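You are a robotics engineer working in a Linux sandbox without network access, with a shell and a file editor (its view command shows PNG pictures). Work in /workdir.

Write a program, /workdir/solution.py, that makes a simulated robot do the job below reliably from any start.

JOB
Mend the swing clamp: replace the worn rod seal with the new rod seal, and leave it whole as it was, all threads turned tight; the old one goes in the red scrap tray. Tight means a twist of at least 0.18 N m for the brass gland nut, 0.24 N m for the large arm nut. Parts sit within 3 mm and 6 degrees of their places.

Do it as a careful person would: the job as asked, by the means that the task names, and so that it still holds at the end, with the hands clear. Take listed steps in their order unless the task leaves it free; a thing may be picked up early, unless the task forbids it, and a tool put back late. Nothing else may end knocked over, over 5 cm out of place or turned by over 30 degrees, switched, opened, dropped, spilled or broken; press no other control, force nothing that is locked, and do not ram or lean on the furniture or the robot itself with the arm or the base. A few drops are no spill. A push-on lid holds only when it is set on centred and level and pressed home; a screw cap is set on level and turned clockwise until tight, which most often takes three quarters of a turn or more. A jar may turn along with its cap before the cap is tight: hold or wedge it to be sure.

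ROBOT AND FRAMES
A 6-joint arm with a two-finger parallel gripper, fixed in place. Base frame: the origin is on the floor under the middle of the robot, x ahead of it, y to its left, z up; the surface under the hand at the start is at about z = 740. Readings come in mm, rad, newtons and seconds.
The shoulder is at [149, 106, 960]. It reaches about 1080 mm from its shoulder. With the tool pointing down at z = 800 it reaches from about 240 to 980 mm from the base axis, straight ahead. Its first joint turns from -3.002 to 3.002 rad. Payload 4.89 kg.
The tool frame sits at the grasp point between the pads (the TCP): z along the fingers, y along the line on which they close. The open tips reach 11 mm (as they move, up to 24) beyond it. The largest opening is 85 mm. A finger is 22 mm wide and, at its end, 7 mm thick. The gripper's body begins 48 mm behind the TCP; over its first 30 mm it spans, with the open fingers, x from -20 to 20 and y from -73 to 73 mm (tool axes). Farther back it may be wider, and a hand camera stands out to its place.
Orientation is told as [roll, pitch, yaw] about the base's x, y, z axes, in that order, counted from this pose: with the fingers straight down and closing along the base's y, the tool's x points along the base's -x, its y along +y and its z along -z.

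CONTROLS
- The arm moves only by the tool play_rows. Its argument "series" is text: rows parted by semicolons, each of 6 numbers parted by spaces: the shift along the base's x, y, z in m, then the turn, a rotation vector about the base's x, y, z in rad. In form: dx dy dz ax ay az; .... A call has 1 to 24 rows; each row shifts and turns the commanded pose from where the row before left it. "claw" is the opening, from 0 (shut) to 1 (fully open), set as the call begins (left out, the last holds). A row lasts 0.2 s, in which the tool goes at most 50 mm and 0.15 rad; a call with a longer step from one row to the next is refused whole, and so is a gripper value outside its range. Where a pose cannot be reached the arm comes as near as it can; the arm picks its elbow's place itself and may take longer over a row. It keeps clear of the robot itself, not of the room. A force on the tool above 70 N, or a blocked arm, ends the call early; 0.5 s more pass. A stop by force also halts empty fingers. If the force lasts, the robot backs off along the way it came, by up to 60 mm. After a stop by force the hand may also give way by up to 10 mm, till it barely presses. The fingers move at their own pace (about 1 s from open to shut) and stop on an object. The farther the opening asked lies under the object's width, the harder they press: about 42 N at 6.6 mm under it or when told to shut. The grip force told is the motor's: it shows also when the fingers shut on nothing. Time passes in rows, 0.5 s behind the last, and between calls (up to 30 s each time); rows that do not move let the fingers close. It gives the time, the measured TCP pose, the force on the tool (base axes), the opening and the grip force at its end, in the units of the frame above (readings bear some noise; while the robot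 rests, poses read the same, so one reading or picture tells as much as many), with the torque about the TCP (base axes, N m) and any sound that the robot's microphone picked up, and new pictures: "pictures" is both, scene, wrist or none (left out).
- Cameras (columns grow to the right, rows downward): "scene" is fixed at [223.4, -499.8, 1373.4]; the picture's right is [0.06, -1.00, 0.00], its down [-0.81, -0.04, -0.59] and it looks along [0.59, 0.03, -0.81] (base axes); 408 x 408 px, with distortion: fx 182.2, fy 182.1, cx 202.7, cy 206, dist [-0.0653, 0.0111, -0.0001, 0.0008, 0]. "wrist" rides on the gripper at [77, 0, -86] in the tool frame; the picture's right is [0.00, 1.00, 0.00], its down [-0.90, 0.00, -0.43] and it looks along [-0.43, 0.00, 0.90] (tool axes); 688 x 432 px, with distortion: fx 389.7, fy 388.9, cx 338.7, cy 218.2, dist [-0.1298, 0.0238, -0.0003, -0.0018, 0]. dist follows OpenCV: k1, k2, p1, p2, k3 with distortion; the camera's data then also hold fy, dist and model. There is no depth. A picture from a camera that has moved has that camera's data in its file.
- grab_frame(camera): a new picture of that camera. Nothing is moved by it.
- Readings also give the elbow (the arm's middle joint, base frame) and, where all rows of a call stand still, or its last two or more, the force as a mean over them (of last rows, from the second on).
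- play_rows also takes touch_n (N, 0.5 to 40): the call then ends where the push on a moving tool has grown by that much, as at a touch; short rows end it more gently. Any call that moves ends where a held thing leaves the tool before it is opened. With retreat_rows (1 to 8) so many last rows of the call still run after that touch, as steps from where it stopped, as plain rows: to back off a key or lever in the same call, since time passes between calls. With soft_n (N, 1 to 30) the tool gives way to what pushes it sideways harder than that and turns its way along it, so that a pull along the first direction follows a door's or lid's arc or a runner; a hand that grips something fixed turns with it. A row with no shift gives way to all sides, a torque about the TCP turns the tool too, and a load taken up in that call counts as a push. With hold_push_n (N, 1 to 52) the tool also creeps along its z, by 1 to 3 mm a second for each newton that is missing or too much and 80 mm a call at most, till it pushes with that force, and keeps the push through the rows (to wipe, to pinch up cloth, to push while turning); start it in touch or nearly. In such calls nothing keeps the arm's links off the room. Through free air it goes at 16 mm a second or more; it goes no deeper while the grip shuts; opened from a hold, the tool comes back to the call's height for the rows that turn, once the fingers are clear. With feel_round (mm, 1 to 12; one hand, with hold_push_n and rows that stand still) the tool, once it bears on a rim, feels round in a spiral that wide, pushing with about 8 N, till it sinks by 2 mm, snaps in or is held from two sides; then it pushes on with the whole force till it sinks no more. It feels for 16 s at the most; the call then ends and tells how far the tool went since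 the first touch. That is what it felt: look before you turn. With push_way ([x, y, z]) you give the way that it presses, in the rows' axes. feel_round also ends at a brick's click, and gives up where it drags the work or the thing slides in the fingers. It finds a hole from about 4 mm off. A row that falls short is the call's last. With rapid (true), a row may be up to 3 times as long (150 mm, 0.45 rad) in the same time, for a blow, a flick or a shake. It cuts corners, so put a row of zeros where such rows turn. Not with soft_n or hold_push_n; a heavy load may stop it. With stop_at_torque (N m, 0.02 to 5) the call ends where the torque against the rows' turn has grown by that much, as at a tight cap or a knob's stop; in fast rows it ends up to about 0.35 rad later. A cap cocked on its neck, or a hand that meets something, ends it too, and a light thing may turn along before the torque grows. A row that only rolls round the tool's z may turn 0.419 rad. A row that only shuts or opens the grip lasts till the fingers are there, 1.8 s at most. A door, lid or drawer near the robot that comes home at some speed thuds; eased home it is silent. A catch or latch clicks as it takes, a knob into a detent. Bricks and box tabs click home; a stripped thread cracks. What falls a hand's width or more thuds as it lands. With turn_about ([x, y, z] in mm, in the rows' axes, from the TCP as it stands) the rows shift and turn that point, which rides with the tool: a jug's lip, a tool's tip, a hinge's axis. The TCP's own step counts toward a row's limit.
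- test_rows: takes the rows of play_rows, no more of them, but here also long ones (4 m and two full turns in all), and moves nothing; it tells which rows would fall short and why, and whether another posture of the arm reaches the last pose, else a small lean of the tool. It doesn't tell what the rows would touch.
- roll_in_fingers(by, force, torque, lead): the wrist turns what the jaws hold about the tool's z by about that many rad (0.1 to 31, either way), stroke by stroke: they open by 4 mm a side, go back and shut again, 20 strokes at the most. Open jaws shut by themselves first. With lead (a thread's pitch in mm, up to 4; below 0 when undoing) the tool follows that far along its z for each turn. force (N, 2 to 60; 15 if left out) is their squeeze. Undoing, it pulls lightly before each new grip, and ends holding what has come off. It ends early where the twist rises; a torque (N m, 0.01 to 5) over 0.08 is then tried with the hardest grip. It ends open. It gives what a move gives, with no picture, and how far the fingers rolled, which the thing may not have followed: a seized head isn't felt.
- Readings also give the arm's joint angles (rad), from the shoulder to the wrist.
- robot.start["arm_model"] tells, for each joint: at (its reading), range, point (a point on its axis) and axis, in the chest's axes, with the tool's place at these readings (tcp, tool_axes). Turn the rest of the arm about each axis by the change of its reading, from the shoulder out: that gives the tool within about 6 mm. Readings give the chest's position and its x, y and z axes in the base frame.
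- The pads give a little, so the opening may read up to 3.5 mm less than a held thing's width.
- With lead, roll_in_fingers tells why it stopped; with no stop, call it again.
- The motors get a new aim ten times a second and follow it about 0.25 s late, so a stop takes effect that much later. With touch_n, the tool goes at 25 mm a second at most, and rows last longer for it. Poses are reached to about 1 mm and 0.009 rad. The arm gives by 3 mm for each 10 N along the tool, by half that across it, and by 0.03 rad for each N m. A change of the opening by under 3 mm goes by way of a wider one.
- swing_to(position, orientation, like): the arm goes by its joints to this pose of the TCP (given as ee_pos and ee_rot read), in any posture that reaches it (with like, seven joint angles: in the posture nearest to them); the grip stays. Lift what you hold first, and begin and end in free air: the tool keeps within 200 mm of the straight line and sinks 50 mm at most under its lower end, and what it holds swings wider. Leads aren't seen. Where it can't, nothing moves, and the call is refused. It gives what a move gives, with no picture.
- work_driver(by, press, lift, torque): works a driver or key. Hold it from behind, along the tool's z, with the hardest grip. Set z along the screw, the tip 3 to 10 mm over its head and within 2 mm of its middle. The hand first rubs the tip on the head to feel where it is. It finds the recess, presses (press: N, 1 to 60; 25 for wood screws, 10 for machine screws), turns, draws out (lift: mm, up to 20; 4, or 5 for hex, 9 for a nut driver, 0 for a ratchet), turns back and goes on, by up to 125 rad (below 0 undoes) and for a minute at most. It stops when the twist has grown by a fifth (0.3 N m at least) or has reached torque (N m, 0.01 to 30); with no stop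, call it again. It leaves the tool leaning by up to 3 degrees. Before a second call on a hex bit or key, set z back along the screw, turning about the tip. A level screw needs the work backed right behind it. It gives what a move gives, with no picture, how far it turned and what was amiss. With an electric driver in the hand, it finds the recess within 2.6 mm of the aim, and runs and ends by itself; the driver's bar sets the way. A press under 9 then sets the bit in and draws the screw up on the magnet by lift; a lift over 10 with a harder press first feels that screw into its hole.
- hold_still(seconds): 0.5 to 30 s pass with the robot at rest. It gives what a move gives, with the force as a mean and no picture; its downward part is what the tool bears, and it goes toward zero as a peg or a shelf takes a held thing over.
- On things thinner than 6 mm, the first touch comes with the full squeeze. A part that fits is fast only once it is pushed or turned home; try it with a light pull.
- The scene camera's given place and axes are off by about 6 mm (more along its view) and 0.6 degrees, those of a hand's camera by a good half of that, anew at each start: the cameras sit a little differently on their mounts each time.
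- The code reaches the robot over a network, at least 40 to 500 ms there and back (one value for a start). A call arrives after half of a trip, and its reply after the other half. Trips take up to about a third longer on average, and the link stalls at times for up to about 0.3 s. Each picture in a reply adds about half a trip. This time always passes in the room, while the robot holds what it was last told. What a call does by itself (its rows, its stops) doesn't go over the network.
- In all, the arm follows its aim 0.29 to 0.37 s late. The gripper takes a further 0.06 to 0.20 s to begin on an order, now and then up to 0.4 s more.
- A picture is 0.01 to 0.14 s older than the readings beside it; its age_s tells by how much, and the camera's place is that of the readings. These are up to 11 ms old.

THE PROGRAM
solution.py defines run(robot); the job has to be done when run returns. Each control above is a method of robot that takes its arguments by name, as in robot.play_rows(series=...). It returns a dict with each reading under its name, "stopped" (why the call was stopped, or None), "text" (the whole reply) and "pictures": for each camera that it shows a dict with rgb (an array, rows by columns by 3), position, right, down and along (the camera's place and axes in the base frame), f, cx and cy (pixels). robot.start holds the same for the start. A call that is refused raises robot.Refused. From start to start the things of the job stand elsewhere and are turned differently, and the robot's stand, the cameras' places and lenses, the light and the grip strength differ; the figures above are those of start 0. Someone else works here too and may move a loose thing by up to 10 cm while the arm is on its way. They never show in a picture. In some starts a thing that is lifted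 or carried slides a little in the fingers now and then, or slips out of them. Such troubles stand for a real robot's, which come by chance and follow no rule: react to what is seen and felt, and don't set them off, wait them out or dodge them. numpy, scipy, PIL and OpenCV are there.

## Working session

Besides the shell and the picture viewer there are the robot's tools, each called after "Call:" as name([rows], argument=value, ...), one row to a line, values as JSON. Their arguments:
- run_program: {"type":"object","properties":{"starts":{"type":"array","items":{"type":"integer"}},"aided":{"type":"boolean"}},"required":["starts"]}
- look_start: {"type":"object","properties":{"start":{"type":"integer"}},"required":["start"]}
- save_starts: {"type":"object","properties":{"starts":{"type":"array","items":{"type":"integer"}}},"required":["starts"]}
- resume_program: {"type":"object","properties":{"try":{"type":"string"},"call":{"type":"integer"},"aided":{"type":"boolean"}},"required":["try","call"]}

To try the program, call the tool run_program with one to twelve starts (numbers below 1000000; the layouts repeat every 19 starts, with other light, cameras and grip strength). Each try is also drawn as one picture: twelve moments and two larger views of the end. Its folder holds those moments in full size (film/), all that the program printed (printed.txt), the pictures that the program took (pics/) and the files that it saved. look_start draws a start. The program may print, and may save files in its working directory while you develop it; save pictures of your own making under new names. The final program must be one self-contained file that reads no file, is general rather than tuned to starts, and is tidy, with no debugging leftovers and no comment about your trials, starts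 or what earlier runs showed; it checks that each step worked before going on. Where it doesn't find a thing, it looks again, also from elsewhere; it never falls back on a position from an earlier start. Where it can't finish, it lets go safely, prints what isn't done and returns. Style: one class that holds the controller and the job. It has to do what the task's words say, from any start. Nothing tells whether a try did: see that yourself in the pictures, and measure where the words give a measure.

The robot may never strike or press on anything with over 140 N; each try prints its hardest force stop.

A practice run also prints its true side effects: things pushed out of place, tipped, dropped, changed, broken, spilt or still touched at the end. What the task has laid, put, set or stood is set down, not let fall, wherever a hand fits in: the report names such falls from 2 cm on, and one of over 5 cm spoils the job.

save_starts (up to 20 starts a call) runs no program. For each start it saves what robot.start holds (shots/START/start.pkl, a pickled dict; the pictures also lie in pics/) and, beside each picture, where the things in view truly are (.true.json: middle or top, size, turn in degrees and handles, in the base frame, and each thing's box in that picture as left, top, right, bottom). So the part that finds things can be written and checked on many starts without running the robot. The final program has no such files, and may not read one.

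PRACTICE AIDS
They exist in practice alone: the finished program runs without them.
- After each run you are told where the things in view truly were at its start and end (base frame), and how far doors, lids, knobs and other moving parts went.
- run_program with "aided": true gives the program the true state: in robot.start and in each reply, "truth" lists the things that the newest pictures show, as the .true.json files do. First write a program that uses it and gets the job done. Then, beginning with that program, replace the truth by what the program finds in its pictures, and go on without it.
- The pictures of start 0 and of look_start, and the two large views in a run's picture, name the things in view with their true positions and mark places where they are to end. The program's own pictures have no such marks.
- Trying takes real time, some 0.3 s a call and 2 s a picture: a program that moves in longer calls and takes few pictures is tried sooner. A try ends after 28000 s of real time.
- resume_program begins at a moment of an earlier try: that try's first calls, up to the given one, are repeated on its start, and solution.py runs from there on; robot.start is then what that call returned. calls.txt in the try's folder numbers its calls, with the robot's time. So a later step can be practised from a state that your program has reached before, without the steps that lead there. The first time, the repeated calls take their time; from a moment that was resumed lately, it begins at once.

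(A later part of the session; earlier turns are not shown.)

```bash
cd /workdir; sed -n 700,1100p dev/main.py; cat dev/wrap.py; cat dev/off.py dev/show.py dev/showfit.py
```

```text
                guess = pose @ middle @ frame(yaw=turn) @ inv(middle) @ part.rest
                quality, fitted = self.match_lying(view, part, guess, 7)
                rank = quality - norm(fitted[:2, 3] - centre[:2]) / 300 * part.round
                if part.pose is not None and not part.round:
                    rank += 0.02 * fitted[:3, 0] @ part.pose[:3, 0]
                if quality > 0.5:
                    found.append((rank, fitted))
        if found:
            part.pose = max(found, key=lambda match: match[0])[1]
        return bool(found)

    def locate(self, part):
        """Finds a loose part: where it was last known to be, else all around the clamp."""
        last = (self.clamp if part.pose is None else part.pose)[:3, 3].copy()
        last[2] = self.table
        if self.spot(self.look_at(last, 300), part, last, 150):
            return
        for view in self.survey():
            if self.spot(view, part, last, 450):
                return
        raise RuntimeError(f'the {part.name} was not found')

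    def height_on_seat(self, part, view):
        """How far above its seat the part shows on the clamp; None if it is not there."""
        seat, others = self.clamp @ part.seat, self.things(but=part)
        top = THREAD_TURNS * part.lead + 4 if part.lead else 8
        turns = [0] if part.round else np.arange(-0.12, 0.13, 0.02)
        pose = self.scan(view, part.shape, seat, others, np.eye(3),
                         [[0], [0], np.arange(-1, top, 0.5), [0], [0], turns])
        pose, quality, _ = self.fit([view], part.shape, pose, others, np.eye(3),
                                    (0.2, 0.2, 3, 0, 0, 0 if part.round else 0.05))
        if quality < 0.45:
            return None
        part.pose = pose
        return pose[2, 3] - seat[2, 3]

    def measure_hold(self):
        """Sees where the held part sits in the fingers, in which it may have slid."""
        view, part = self.look(), self.held
        axes, shifts = view.hand[:3, :3], np.arange(-8, 8.1, 0.8)
        pose = self.scan(view, part.shape, view.hand @ self.in_hand, [], axes,
                         [shifts, [0], shifts, [0], np.arange(-0.15, 0.16, 0.05), [0]])
        pose, quality, _ = self.fit([view], part.shape, pose, [], axes, (2, 0.5, 2, 0, 0.03, 0))
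        if quality < 0.45:
            raise RuntimeError(f'the {part.name} sits badly in the fingers')
        self.in_hand = inv(view.hand) @ pose

    # ------------------------------------------------------------------------ handling

    def hand_balls(self, opening):
        """Centres and radii of balls that make up the hand, its wrist and its camera."""
        tip, gap = -self.fingertip(opening), opening / 2
        balls = [(0, 0, 80, 40), (0, 0, 135, 45), (0, 0, 200, 55)]
        balls += [(-77, y, 92, 28) for y in (-30, 0, 30)]
        for side in (-1, 1):
            balls += [(x, side * (gap + 4), tip + z, 4.5) for x in (-7, 0, 7) for z in (4, 12)]
            balls += [(0, side * (gap + 9), tip + 28, 13), (0, side * (gap + 17), 25, 18),
                      (0, side * (gap / 2 + 30), 50, 22)]
        return np.array(balls)[:, :3], np.array(balls)[:, 3]

    def distance_to_things(self, points, but):
        return np.min([solid_distance(solid, place(inv(pose), points))
                       for form, pose in self.things(but) for solid in form.solids], axis=0)

    def clearance(self, hands, part):
        """For each hand pose, the gap to the nearest thing, and how much of it overhangs clutter."""
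        centres, radii = self.hand_balls(part.opening)
        centres = place(np.array(hands), centres)
        gap = (self.distance_to_things(centres, part) - radii).min(axis=1)
        overhang = np.clip(radii - self.room(centres), 0, None) * (
            centres[..., 2] - radii < self.table + 140)
        return gap, overhang.sum(axis=1)

    def seat_hold(self, part):
        """The hand pose, in the part's frame, with which the arm can work at its seat."""
        swing = part.stroke / 2 if part.lead else 0.0
        for hold in part.holds:
            hand = self.clamp @ part.seat @ hold
            if part is self.arm_nut:
                hand[:3, :3] = hold[:3, :3]
            if (YAW_RANGE[0] + swing <= angles(hand)[2] <= YAW_RANGE[1] - swing
                    and self.can_reach(raised(hand, part.hover))):
                return inv(self.clamp @ part.seat) @ hand
        raise RuntimeError(f'the seat of the {part.name} is out of reach')

    def choose_grip(self, part, hold):
        """The pose that the part is taken to have and the hand pose for picking it up."""
        if part.round:
            poses = [frame(part.pose[:3, 3], yaw) for yaw in np.arange(0, TURN, TURN / 24)]
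            options = [(pose, pose @ hold) for pose in poses]
            extra = np.array([abs(angles(hand)[2]) for _, hand in options])
        else:
            options = [(part.pose, part.pose @ other) for other in part.holds]
            extra = np.array([0 if np.allclose(other, hold) else 12 for other in part.holds])
        gap, overhang = self.clearance([hand for _, hand in options], part)
        for index in np.argsort(extra + 0.03 * overhang - np.minimum(gap, 15)):
            if gap[index] > 0 and self.can_reach(raised(options[index][1], 45)):
                return options[index]
        raise RuntimeError(f'there is no room to grip the {part.name}')

    def pick_up(self, part):
        """Finds a part on the table and lifts it."""
        hold = self.seat_hold(part)
        self.locate(part)
        pose, hand = self.choose_grip(part, hold)
        hold = inv(pose) @ hand
        self.travel(raised(hand, 45), opening=part.opening + 6)
        quality, pose = self.match_lying(self.look(), part, pose, 4)
        if quality < 0.45:
            raise RuntimeError(f'the {part.name} is no longer where it was seen')
        part.pose, hand = pose, pose @ hold
        self.move(raised(hand, 25), rest=2)
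        self.settle()
        if self.feel_to(hand) > 2.5:
            raise RuntimeError(f'the fingers met something above the {part.name}')
        self.grip(part)
        self.take(part)
        self.lift(15)

    def choose_place(self, part):
        """A pose on bare table near the clamp for the held part, with room for the hand."""
        yaw = angles(self.clamp)[2]
        if part.round:
            yaw = -angles(inv(self.in_hand))[2]
        ticks = np.arange(-264, 265, 12)
        poses = np.array([frame(self.clamp[:3, 3] + (x, y, 0), yaw) @ part.rest
                          for x, y in product(ticks, ticks)])
        x, _, half_x, half_y, _, _, _ = part.shape.solids[0]
        outline = np.vstack([border(x, 0, half_x, half_y, 0, 5, 12)[:, :3], [x, 0, 5]])
        points = place(poses, outline)
        margin = np.minimum(self.room(points), self.distance_to_things(points, part)).min(axis=1)
        hands = poses @ inv(self.in_hand)
        gap, overhang = self.clearance(hands, part)
        offsets = poses[:, :3, 3] - self.clamp[:3, 3]
        cost = (norm(offsets, axis=1) + 0.5 * offsets @ self.outward(self.clamp) + 0.1 * overhang
                - 4 * np.minimum(margin, 42) - 2 * np.minimum(gap, 35))
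        fitting = np.flatnonzero((margin > 20) & (gap > 10))
        for index in fitting[np.argsort(cost[fitting])][:20]:
            if self.can_reach(raised(hands[index], 45)):
                return poses[index]
        raise RuntimeError(f'there is no free place for the {part.name}')

    def set_down(self, pose):
        """Lowers the held part until it stands at this pose, and lets go of it."""
        hand = pose @ inv(self.in_hand)
        self.travel(raised(hand, 35))
        if self.feel_to(raised(hand, -12), 3.0, 3.0) > 24:
            raise RuntimeError(f'something is in the way of the {self.held.name}')
        self.release()
        self.lift(30)

    def park(self):
        """Sets the held part down on the table, after a look that the place is still free."""
        pose = self.choose_place(self.held)
        for _ in range(3):
            hand = pose @ inv(self.in_hand)
            self.travel(self.overhead(hand)[0])
            self.look()
            seen, pose = pose, self.choose_place(self.held)
            if norm(pose[:3, 3] - seen[:3, 3]) < 40:
                break
        self.set_down(pose)

    def slide_home(self, part):
        """Lowers the held part over the rod until it sits, feeling round where it catches."""
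        hand = self.clamp @ part.seat @ inv(self.in_hand)
        self.travel(raised(hand, part.hover - 4))
        for _ in range(4):
            self.feel_to(raised(self.aim, hand[2, 3] - 4 - self.aim[2, 3]))
            if self.hand[2, 3] - hand[2, 3] < 3:
                return
            self.follow([self.aim] * 3, hold_push_n=5, feel_round=3, push_way=[0, 0, -1])
        raise RuntimeError(f'the {part.name} does not go down to its seat')

    # ------------------------------------------------------------------------ threads

    def stroke_start(self, nut, hold, height, way):
        """The hand pose at which a stroke begins; way is 1 for undoing and -1 for doing up."""
        return raised(self.clamp @ nut.seat @ frame(yaw=-way * nut.stroke / 2) @ hold, height)

    def unscrew(self, nut, hold, height):
        """Undoes a nut stroke by stroke, until a light pull draws it off."""
        axis = (self.clamp @ nut.seat)[:3, 3]
        self.grip(nut)
        for _ in range(int(2 * THREAD_TURNS * TURN / nut.stroke)):
            turn = self.spin(axis, nut.stroke, nut.lead, 0.395)
            self.follow([self.aim] * 4 + turn + [raised(turn[-1], 4)] * 4, opening=0)
            if not nut.width[0] <= self.width <= nut.width[1]:
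                raise RuntimeError(f'the fingers lost the {nut.name}')
            if self.pull < 3.5 and self.move(raised(self.aim, 8), 2, touch_n=6):
                nut.pose = self.hand @ frame((0, 0, -hold[2, 3]), -angles(hold)[2])
                return
            height = min(height + nut.lead * nut.stroke / TURN, THREAD_TURNS * nut.lead + 1)
            start = self.stroke_start(nut, hold, height, 1)
            back = [frame(start[:3, 3], angles(turn[-1])[2])]
            self.follow(back * 4 + between(back[0], start, 1, 0.395), opening=nut.opening)
            self.settle()
        raise RuntimeError(f'the {nut.name} does not come off')

    def start_thread(self, nut):
        """Sets the held nut on its thread and turns it until it withstands a pull."""
        seat = self.clamp @ nut.seat
        axis, entry = seat[:3, 3], THREAD_TURNS * nut.lead
        yaw = angles(self.aim @ self.in_hand)[2]
        hand = frame(axis + (0, 0, entry), yaw) @ inv(self.in_hand)
        self.travel(raised(hand, 9))
        for attempt in range(3):
            if self.feel_to(raised(hand, -5), 2.5, 1.5) < 1:
                raise RuntimeError(f'the {nut.name} missed its thread')
            if attempt:
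                self.follow([self.aim] * 3, hold_push_n=4, feel_round=3, push_way=[0, 0, -1])
            turn = [raised(pose, -2.5) for pose in self.spin(axis, -QUARTER, nut.lead)]
            self.follow([raised(self.aim, -2.5)] * 3 + turn, stop_at_torque=0.15)
            down = self.hand[2, 3]
            self.follow([raised(self.aim, 7)] * 4)
            if self.pull > 4 and self.hand[2, 3] - down < 2:
                self.follow([raised(self.aim, -4.5)] * 2)
                return entry - nut.lead / 4
            self.move(raised(self.aim, 4))
            self.move(raised(hand, 9), rest=2)
        raise RuntimeError(f'the {nut.name} does not take its thread')

    def screw_down(self, nut, hold, height):
        """Runs a nut down its thread, stroke by stroke, and tightens it."""
        axis = (self.clamp @ nut.seat)[:3, 3]
        for _ in range(int(2 * THREAD_TURNS * TURN / nut.stroke)):
            start = self.stroke_start(nut, hold, height, -1)
            back = frame(start[:3, 3], angles(self.aim)[2])
            self.follow([back] * 4 + between(back, start, 1, 0.395), opening=nut.opening)
            self.settle()
            height = max(0.0, height - nut.lead * nut.stroke / TURN)
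            turn = self.spin(axis, -nut.stroke, nut.lead, 0.395 if height > 1.2 else 0.13)
            self.grip(nut)
            if not self.follow(turn, stop_at_torque=0.12):
                return self.tighten(nut, axis, angles(turn[-1])[2])
        raise RuntimeError(f'the {nut.name} does not come tight')

    def tighten(self, nut, axis, last_yaw):
        """Turns on in small steps until the twist is well over what is asked, and returns it.

        The jaws begin to ride up the nut's corners at about one and a half times that twist.
        """
        if angles(self.aim)[2] - last_yaw < 0.7:
            self.follow([self.aim] * 4 + self.spin(axis, QUARTER / 2), opening=nut.opening)
            self.grip(nut)
        twist, narrowest = 0.0, self.width
        while angles(self.aim)[2] > last_yaw and twist < 1.45 * nut.twist:
            self.follow(self.spin(axis, -0.04) * 2)
            readings = [self.state['moment'][2]]
            while len(readings) < 5 and np.mean(readings) > nut.twist:
                self.follow([self.aim])
                readings.append(self.state['moment'][2])
            twist, narrowest = max(twist, np.mean(readings)), min(narrowest, self.width)
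            if self.width > narrowest + 1.0:
                break
        self.follow([self.aim], opening=nut.opening)
        if twist < 1.15 * nut.twist:
            raise RuntimeError(f'the {nut.name} took only {twist:.2f} N m')
        return twist

    # ------------------------------------------------------------------------ the job

    def inspect_seat(self, part, hand):
        """Hovers over a part's seat. Returns how high it sits there, or None."""
        self.travel(raised(hand, part.hover), opening=part.opening)
        return self.height_on_seat(part, self.look())

    def take_off(self, part):
        """Takes a part off the clamp. Returns False if it is not on the clamp."""
        hold = self.seat_hold(part)
        hand = self.stroke_start(part, hold, 0, 1) if part.lead else self.clamp @ part.seat @ hold
        height = self.inspect_seat(part, hand)
        if height is None:
            return False
        height = max(0.0, height)
        if self.feel_to(raised(hand, height)) > 2.5:
            raise RuntimeError(f'the fingers met something above the {part.name}')
        if part.lead:
            self.unscrew(part, hold, height)
        else:
            self.grip(part)
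        self.take(part)
        self.lift(hand[2, 3] + part.hover - self.aim[2, 3])
        return True

    def remove(self, part):
        if self.take_off(part):
            self.park()
        else:
            self.locate(part)

    def look_in_tray(self):
        """Finds the tray again and tells whether the worn seal lies in it."""
        for _ in range(2):
            centre = self.tray[:3, 3]
            view = self.look_at(centre, 300, angles(self.tray)[2])
            if not self.spot_tray(view, centre, 150):
                if not any(self.spot_tray(wide, centre, 400) for wide in self.survey()):
                    break
            elif norm(self.tray[:3, 3] - centre) < 30:
                floor = list(product(np.arange(-40, 41, 2), np.arange(-54, 55, 2), [12]))
                pixels = self.project(view, place(self.tray, floor))
                taken = self.sample(view.clear - view.colours['red'], pixels)
                return taken.sum() * 4 > 350
        raise RuntimeError('the scrap tray was not found')

    def scrap(self, seal):
        if self.look_in_tray():
            return
        if not self.take_off(seal):
            self.pick_up(seal)
        for _ in range(3):
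            centre = self.tray[:3, 3]
            poses = [self.tray @ frame((0, 0, TRAY_FLOOR), yaw - angles(inv(self.in_hand))[2])
                     for yaw in (-QUARTER, QUARTER)]
            hands = [pose @ inv(self.in_hand) for pose in poses]
            order = np.argsort([hand[:3, 2] @ self.outward(hand) for hand in hands])
            best = next((index for index in order if self.can_reach(hands[index])), None)
            if best is None:
                raise RuntimeError('the scrap tray is out of reach')
            self.travel(self.within_reach(frame(centre + (0, 0, TRANSIT + 20),
                                                angles(hands[best])[2])))
            if not self.spot_tray(self.look(), centre, 150):
                raise RuntimeError('the scrap tray is no longer where it was seen')
            if norm(self.tray[:3, 3] - centre) < 10:
                break
        self.set_down(poses[best])
        if not self.look_in_tray():
            raise RuntimeError(f'the {seal.name} is not in the tray')

    def install(self, part):
        """Puts a part on the clamp, tightens it if it is a nut, and checks that it sits."""
        hold = self.seat_hold(part)
        seat = self.clamp @ part.seat
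        hand = self.stroke_start(part, hold, 0, -1) if part.lead else seat @ hold
        height = None
        if part.pose is not None and norm(part.pose[:2, 3] - seat[:2, 3]) < 25:
            height = self.inspect_seat(part, hand)
        if height is not None and part.lead:
            height = max(0.0, height)
            self.feel_to(raised(hand, height))
        elif height is None or height > 2:
            if height is None:
                self.pick_up(part)
            else:
                self.take_off(part)
            if norm(difference(inv(self.in_hand), hold)[3:]) > 1:
                raise RuntimeError(f'the {part.name} has to be gripped another way')
            self.travel(raised(hand, part.hover))
            self.measure_hold()
            if part.lead:
                height = self.start_thread(part)
            else:
                self.slide_home(part)
            self.release()
        if part.lead:
            twist = self.screw_down(part, hold, height)
            print(f'The {part.name} is tightened to {twist:.2f} N m.')
        self.lift(hand[2, 3] + part.hover - self.aim[2, 3])
        height = self.inspect_seat(part, hand)
        if height is None or height > 2:
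            raise RuntimeError(f'the {part.name} does not sit in its place')

    def recover(self):
        """Gets the hand free and empty after a setback."""
        self.aim = self.hand
        if not self.held and self.state['grasp_force'] > 5:
            self.follow([self.aim], opening=self.width + 12)
        top = self.overhead(self.aim)
        if top and not self.move(top[0], 5, touch_n=15):
            raise RuntimeError('the hand cannot be drawn up')
        if self.held:
            self.park()

    def persist(self, step, *arguments):
        """Does a step, and after a setback does it again from what is then to be seen."""
        for attempt in range(ATTEMPTS):
            try:
                if attempt:
                    self.recover()
                return step(*arguments)
            except self.setbacks as setback:
                print(f'Setback: {setback}.')
        raise RuntimeError(f'{ATTEMPTS} attempts failed')

    def find_loose_things(self):
        seal = tray = False
        for count, view in enumerate(self.survey(), 1):
            tray = tray or self.spot_tray(view, self.clamp[:3, 3], 420)
            seal = seal or self.spot(view, self.new_seal, self.clamp[:3, 3], 420)
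            if count >= 3 and tray and seal:
                return
        raise RuntimeError('the new rod seal or the scrap tray was not found')

    def stand_clear(self):
        """Sets down what is still held and takes the hand up and away from the work."""
        try:
            self.recover()
        except self.setbacks:
            if self.held:
                self.feel_to(raised(self.aim, self.table - self.aim[2, 3]), 3.0)


# ======================= development wrapper =======================
import pickle, traceback, time
np.set_printoptions(precision=2,suppress=True,linewidth=200)
class Logged(ClampMender):
    n=0; step=''; calls=0
    def log(s,*a):
        with open('log.txt','a') as f: print('%6.0f'%s.state['time_s'],*a,file=f)
    def follow(s,poses,opening=None,**o):
        try: r=super().follow(poses,opening,**o)
        finally:
            st=s.state; s.calls+=1
            with open('moves.txt','a') as f: print('%6.0f'%st['time_s'],len(poses),opening,{k:v for k,v in o.items()},'aim',s.aim[:3,3],angles(s.aim),'err',difference(s.hand,s.aim)*[1,1,1,1e3,1e3,1e3],'F',st.get('mean force',st['wrist_force']),'M',st['moment'],'w',st['grip_width'],(st['stopped'] or '')[:60],st.get('sound',''),file=f)
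            if st.get('sound'): s.log('SOUND',st['sound'])
            if 'feel_round' in o: s.log('feel',st.get('the tool went since the first touch'),st['stopped'])
        return r
    def look(s):
        v=super().look(); pic=s.state['pictures']['wrist']; s.n+=1; v.n=s.n; v.rgb=pic['rgb']; v.truth=s.state.get('truth')
        d={'pic':{k:x for k,x in pic.items() if k!='rgb'},'png':cv2.imencode('.png',pic['rgb'])[1],'ee_pos':s.state['ee_pos'],'ee_rot':s.state['ee_rot'],'w':s.width,'truth':v.truth,'mount':s.mount,'clamp':s.clamp,'tray':s.tray,'held':s.held and s.held.name,'in_hand':s.in_hand,'poses':[p.pose for p in s.parts],'step':s.step}
        pickle.dump(d,open('v%03d.pkl'%s.n,'wb')); return v
    def fit(s,views,form,pose,others,axes,spread,**k):
        r=super().fit(views,form,pose,others,axes,spread,**k); v=views[-1]
        name=next((n for n in ('SEAL','PLATE','ARM','GLAND_NUT','ARM_NUT') if globals()[n] is form),'whole'); e=''
        if v.truth and name!='whole':
            c=place(r[0],{'SEAL':(0,0,9),'PLATE':(0,0,9),'ARM':(-35,0,4.5),'GLAND_NUT':(0,0,9),'ARM_NUT':(0,0,10)}[name])
            t=min([t for t in v.truth if 'centre' in t],key=lambda t:norm(c-t['centre']),default=None)
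            if t: e='%s err %s yaw %s tilt %s'%(t['name'][:9],c-t['centre'],t['yaw'],t['tilt'])
        who=traceback.extract_stack()[-2].name
        s.log('  fit v%d'%v.n,who,name,'q%.2f'%r[1],r[0][:3,3],np.degrees(angles(r[0])),e)
        with open('fits.pkl','ab') as f: pickle.dump((v.n,who,name,r[0],r[1]),f)
        return r
    def measure_hold(s):
        a=s.in_hand; super().measure_hold(); s.log('  slid',difference(s.in_hand,a)*[1,1,1,57.3,57.3,57.3])
    def persist(s,step,*a):
        s.step=step.__name__+' '+(a[0].name if a else ''); s.log('STEP',s.step,'calls',s.calls); return super().persist(step,*a)
    def recover(s):
        s.log('RECOVER'); return super().recover()
def run(robot):
    m=Logged(robot); pickle.dump({k:v for k,v in robot.start.items()},open('start.pkl','wb'))
    import builtins; p=builtins.print
    def pr(*a,**k):
        if 'file' not in k: m.log('PRINT',*a)
        p(*a,**k)
    globals()['print']=pr
    m.mend()
import sys,pickle,time; sys.path.insert(0,'/workdir/dev')
from main import *
class Fake:
    Refused=KeyError
    def __init__(s,start): s.start=start
def ld(n): return pickle.load(open('/workdir/runs/'+n+'.pkl','rb'))
def mk(s,start=None):
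    return ClampMender(Fake(start or pickle.load(open(f'/workdir/shots/{s}/start.pkl','rb'))))
def vw(m,n):
    d=ld(n) if isinstance(n,str) else n; m.state=dict(m.state,ee_pos=d['ee_pos'],ee_rot=d['ee_rot'],grip_width=d['w'])
    hand=m.given_camera(d['pic'])@inv(m.nominal_mount); hand[:3,3]=d['ee_pos']; v=m.read(d['pic'],hand); v.rgb=d['pic']['rgb']; v.truth=d.get('truth'); return v
def overlay(m,v,form,pose,others=(),k=3,size=None,gain=0):
    pts,px,nr=m.visible_edges(v,form,pose,list(others))
    im=(255*(v.rgb[:,:,::-1]/255.)**.7).astype(np.uint8); im[v.clear<.5]=(im[v.clear<.5]*[1.0,.6,.6]+[50,0,0]).clip(0,255)
    c=m.project(v,place(pose,form.edges[:,:3])); lo,hi=c.min(0),c.max(0); mid=(lo+hi)/2; h=(hi-lo).max()/2+14
    if size: k=size/(2*h)
    n=int(round(2*h*k)); M=np.array([[k,0,n/2-k*mid[0]],[0,k,n/2-k*mid[1]]]); im=cv2.warpAffine(im,M,(n,n),flags=cv2.INTER_CUBIC)
    if len(px):
        o,w=m.nearest_edges(v,px,nr,2)
        for q,oo,ww in zip(px,o,w): cv2.circle(im,tuple(np.round((M[:,:2]@q+M[:,2])*8).astype(int)),8,(255,255,0) if abs(oo)<.8 and ww>EDGE_CONTRAST else (0,0,255),-1,cv2.LINE_AA,3)
    return im
def sheet(ims,cols,out='/workdir/pics/m.png'):
    h=max(i.shape[0] for i in ims);w=max(i.shape[1] for i in ims)
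    ims=[cv2.copyMakeBorder(i,0,h-i.shape[0],0,w-i.shape[1],0) for i in ims]
    while len(ims)%cols: ims.append(ims[0]*0)
    cv2.imwrite(out,np.vstack([np.hstack(ims[i:i+cols]) for i in range(0,len(ims),cols)]))
def whole(m):
    solids, edges, drums = list(BODY.solids), [BODY.edges], list(BODY.drums)
    for part in m.stack:
        x, y, z = part.seat[:3, 3]; offset = np.array([x, y, 0, 0, 0, z, z])
        solids += [solid + offset for solid in part.shape.solids]; drums += [solid + offset for solid in part.shape.drums]; edges.append(part.shape.edges + [x, y, z, 0, 0, 0])
    return shape(solids, edges, drums)
np.set_printoptions(precision=2,suppress=True,linewidth=200)
def lv(run,n,m=None):
    d=pickle.load(open('/workdir/runs/%s/v%03d.pkl'%(run,n),'rb')); d['pic']['rgb']=cv2.imdecode(d['png'],1)
    if m is None: m=mk(0,pickle.load(open('/workdir/runs/%s/start.pkl'%run,'rb')))
    m.mount,m.clamp,m.tray,m.in_hand=d['mount'],d['clamp'],d['tray'],d['in_hand']
    if m.clamp is not None: m.table=m.clamp[2,3]
    for p,q in zip(m.parts,d['poses']): p.pose=q
    m.held=next((p for p in m.parts if p.name==d['held'] and p.pose is None),None)
    v=vw(m,d); v.step=d['step']; return m,v
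def fits(run):
    f=open('/workdir/runs/%s/fits.pkl'%run,'rb'); out=[]
    while True:
        try: out.append(pickle.load(f))
        except EOFError: return out
def label(im,t): cv2.putText(im,t,(3,12),0,0.42,(0,255,255),1,cv2.LINE_AA); return im
from off import *
# show.py run:n run:n ...  (whole pictures)
ims=[]
for a in sys.argv[1:]:
    if ':' in a: run,a=a.split(':')
    m,v=lv(run,int(a)); ims.append(label(cv2.resize((255*(v.rgb[:,:,::-1]/255.)**.8).astype(np.uint8),None,fx=.8,fy=.8,interpolation=cv2.INTER_AREA),'%s v%s %s'%(run,a,v.step)))
sheet(ims,3)
from off import *
import main
# showfit.py run [minq] [n ...]
run=sys.argv[1]; ns=[int(x) for x in sys.argv[2:]]; ims=[]
for n,who,name,pose,q in fits(run):
    if name=='whole' or q==0 or (ns and n not in ns): continue
    m,v=lv(run,n); form=getattr(main,name); oth=[(f,p) for f,p in m.things() if not(f is form and norm(p[:3,3]-pose[:3,3])<20)]
    ims.append(label(overlay(m,v,form,pose,[] if who=='measure_hold' else oth,size=320),'v%d %s q%.2f'%(n,who[:8],q)))
sheet(ims,5,'/workdir/pics/m2.png')
```

```bash
cd /workdir; sed -n 1098,1130p dev/main.py; cat runs/020_start0/log.txt | head -120; ls runs/020_start0 | head -20; nproc; free -g
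```

```text
        except self.setbacks:
            if self.held:
                self.feel_to(raised(self.aim, self.table - self.aim[2, 3]), 3.0)
                self.release()
                self.lift(30)
        if self.clamp is not None:
            back = self.clamp[:3, 3] - 150 * self.outward(self.clamp) + (0, 0, TRANSIT + 100)
            self.travel(self.within_reach(frame(back)), opening=85)

    def mend(self):
        steps = [('find the clamp', self.find_clamp),
                 ('find the new rod seal and the scrap tray', self.find_loose_things)]
        steps += [(f'take off the {part.name}', self.remove, part) for part in self.stack[::-1]]
        steps += [('put the worn rod seal in the scrap tray', self.scrap, self.worn_seal)]
        steps += [(f'fit the {part.name}', self.install, part)
                  for part in (self.new_seal, *self.stack)]
        steps += [('see that the worn rod seal is still in the tray', self.scrap, self.worn_seal)]
        try:
            while steps:
                self.persist(*steps[0][1:])
                steps.pop(0)
            print('The clamp is mended.')
        except RuntimeError as reason:
            print(f'Stopped, as {reason}. Not done: {"; ".join(step[0] for step in steps)}.')
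        try:
            self.stand_clear()
        except self.setbacks as reason:
            print(f'The hand is not clear of the work: {reason}.')


def run(robot):
    ClampMender(robot).mend()
     0 STEP find_clamp  calls 0
     8   fit v1 calibrate whole q0.77 [ 788.95 -220.62  732.53] [0.   0.   0.06] 
    50   fit v7 calibrate whole q0.82 [ 789.72 -220.19  739.27] [0.   0.   0.16] 
    50 STEP find_loose_things  calls 22
    56   fit v8 match_lying SEAL q0.81 [ 805.24 -371.84  739.27] [0. 0. 0.] new rod s err [-0.76  1.16 -0.73] yaw 136.0 tilt 0
    72 STEP remove large arm nut calls 29
    84   fit v11 height_on_seat ARM_NUT q0.55 [ 789.78 -220.25  882.22] [0.   0.   0.16] large arm err [-0.22 -0.25 -0.78] yaw -90.0 tilt 0
   186 STEP remove clamp arm calls 60
   192   fit v13 height_on_seat ARM q0.98 [ 789.53 -220.34  866.52] [0.   0.   0.34] clamp arm err [-0.47 -0.55  0.02] yaw -90.0 tilt 0
   217 STEP remove brass gland nut calls 73
   228   fit v15 height_on_seat GLAND_NUT q0.60 [ 789.75 -266.14  823.94] [0.   0.   0.16] brass gla err [-0.25 -0.14 -0.06] yaw -90.0 tilt 0
   433 STEP remove brass gland nut calls 155
   443   fit v17 height_on_seat GLAND_NUT q0.58 [ 789.76 -174.36  823.32] [0.   0.   0.16] brass gla err [-0.24 -0.36 -0.68] yaw -90.0 tilt 0
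   636 STEP remove gland plate calls 229
   643   fit v19 height_on_seat PLATE q0.98 [ 789.88 -220.08  805.64] [0.   0.   0.04] gland pla err [-0.12 -0.08 -0.36] yaw -90.0 tilt 0
   682 STEP scrap worn rod seal calls 245
   699   fit v23 height_on_seat SEAL q0.41 [ 789.6  -220.19  801.28] [0.   0.   0.16] worn rod  err [-0.4  -0.19  1.28] yaw -90.0 tilt 0
   707   fit v24 match_lying SEAL q0.00 [ 805.72 -220.19  739.27] [0. 0. 0.] worn rod  err [ 15.72  -0.19 -60.73] yaw -90.0 tilt 0
   707   fit v24 match_lying SEAL q0.00 [ 807.72 -240.19  739.27] [0. 0. 0.] worn rod  err [ 17.72 -20.19 -60.73] yaw -90.0 tilt 0
   713   fit v25 match_lying SEAL q0.00 [ 823.72 -222.19  739.27] [0. 0. 0.] worn rod  err [ 33.72  -2.19 -60.73] yaw -90.0 tilt 0
   713   fit v25 match_lying SEAL q0.50 [718.94 177.6  739.27] [0. 0. 0.] gland pla err [ 60.94 145.6   -0.73] yaw -90.0 tilt 0
   713   fit v25 match_lying SEAL q0.49 [770.74 187.22 739.27] [0. 0. 0.] red scrap err [-39.26 167.22  -6.73] yaw -90.0 tilt 0
   718   fit v26 match_lying SEAL q0.00 [ 795.72 -264.19  739.27] [0. 0. 0.] worn rod  err [  5.72 -44.19 -60.73] yaw -90.0 tilt 0
   718   fit v26 match_lying SEAL q0.43 [525.47 -83.04 739.27] [0. 0. 0.] clamp arm err [-110.53    3.96    0.27] yaw -91.0 tilt 6
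   718   fit v26 match_lying SEAL q0.51 [382.32 -79.58 739.26] [0. 0. 0.] clamp arm err [-253.68    7.42    0.26] yaw -91.0 tilt 6
   732   fit v27 match_lying SEAL q0.48 [377.66 -81.44 739.25] [  0.   0. 135.] clamp arm err [-258.34    5.56    0.25] yaw -91.0 tilt 6
   740 PRINT Setback: the fingers did not close on the worn rod seal.
   740 RECOVER
   766   fit v29 height_on_seat SEAL q0.61 [ 789.6  -220.12  800.08] [0.   0.   0.16] worn rod  err [-0.4  -0.12  0.08] yaw -90.0 tilt 0
   791 PRINT Setback: the scrap tray is no longer where it was seen.
   791 RECOVER
   804 PRINT Setback: the worn rod seal slipped out of the fingers.
   804 RECOVER
   832   fit v33 height_on_seat SEAL q0.34 [ 789.76 -220.19  799.96] [0.   0.   0.16] new rod s err [-16.24 152.81  59.96] yaw 136.0 tilt 0
   840   fit v34 match_lying SEAL q0.75 [ 600.15 -356.99  739.26] [0. 0. 0.] worn rod  err [ 0.15 -0.99 -0.74] yaw -16.0 tilt 0
   840   fit v34 match_lying SEAL q0.54 [ 521.7  -246.38  739.26] [0. 0. 0.] large arm err [-100.3   -50.38   -1.74] yaw 158.0 tilt 0
   840   fit v34 match_lying SEAL q0.48 [ 521.97 -296.77  739.27] [0. 0. 0.] worn rod  err [-78.03  59.23  -0.73] yaw -16.0 tilt 0
   850   fit v35 match_lying SEAL q0.71 [ 600.22 -355.7   739.36] [  0.   0. 180.] worn rod  err [ 0.22  0.3  -0.64] yaw -16.0 tilt 0
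   869 PRINT Setback: the scrap tray is no longer where it was seen.
   869 RECOVER
   910   fit v39 height_on_seat SEAL q0.39 [ 789.72 -220.18  799.86] [0.   0.   0.16] new rod s err [-16.28 152.82  59.86] yaw 136.0 tilt 0
   918   fit v40 match_lying SEAL q0.70 [727.88 -87.71 739.28] [0. 0. 0.] worn rod  err [-1.12  0.29 -0.72] yaw -106.0 tilt 0
   924   fit v41 match_lying SEAL q0.69 [729.12 -87.87 739.37] [ 0.  0. 90.] worn rod  err [ 0.12  0.13 -0.63] yaw -106.0 tilt 0
   942 PRINT Setback: the scrap tray is no longer where it was seen.
   942 PRINT Stopped, as 5 attempts failed. Not done: put the worn rod seal in the scrap tray; fit the new rod seal; fit the gland plate; fit the brass gland nut; fit the brass gland nut; fit the clamp arm; fit the large arm nut; see that the worn rod seal is still in the tray.
   942 RECOVER
calls.txt
film
film.png
fits.pkl
log.txt
moves.txt
pics
printed.txt
solution.py
start.pkl
v001.pkl
v002.pkl
v003.pkl
v004.pkl
v005.pkl
v006.pkl
v007.pkl
v008.pkl
v009.pkl
v010.pkl
2
               total        used        free      shared  buff/cache   available
Mem:               3           0           3           0           0           3
Swap:              0           0           0
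```

```bash
cd /workdir/dev; python3 showfit.py 020_start0 10 11 12 13 14 15 16 17 18 19 20 21 22 23 24 25 26 27 28; ls ../runs/020_start0/*.pkl | wc -l
```

```text
45
```

```bash
cd /workdir/dev; python3 show.py 020_start0:8 11 13 15 19 23 29 30 33; python3 showfit.py 020_start0 8 11 15 17 23 29 33 34 35 39 41
```

```text
(no output)
```

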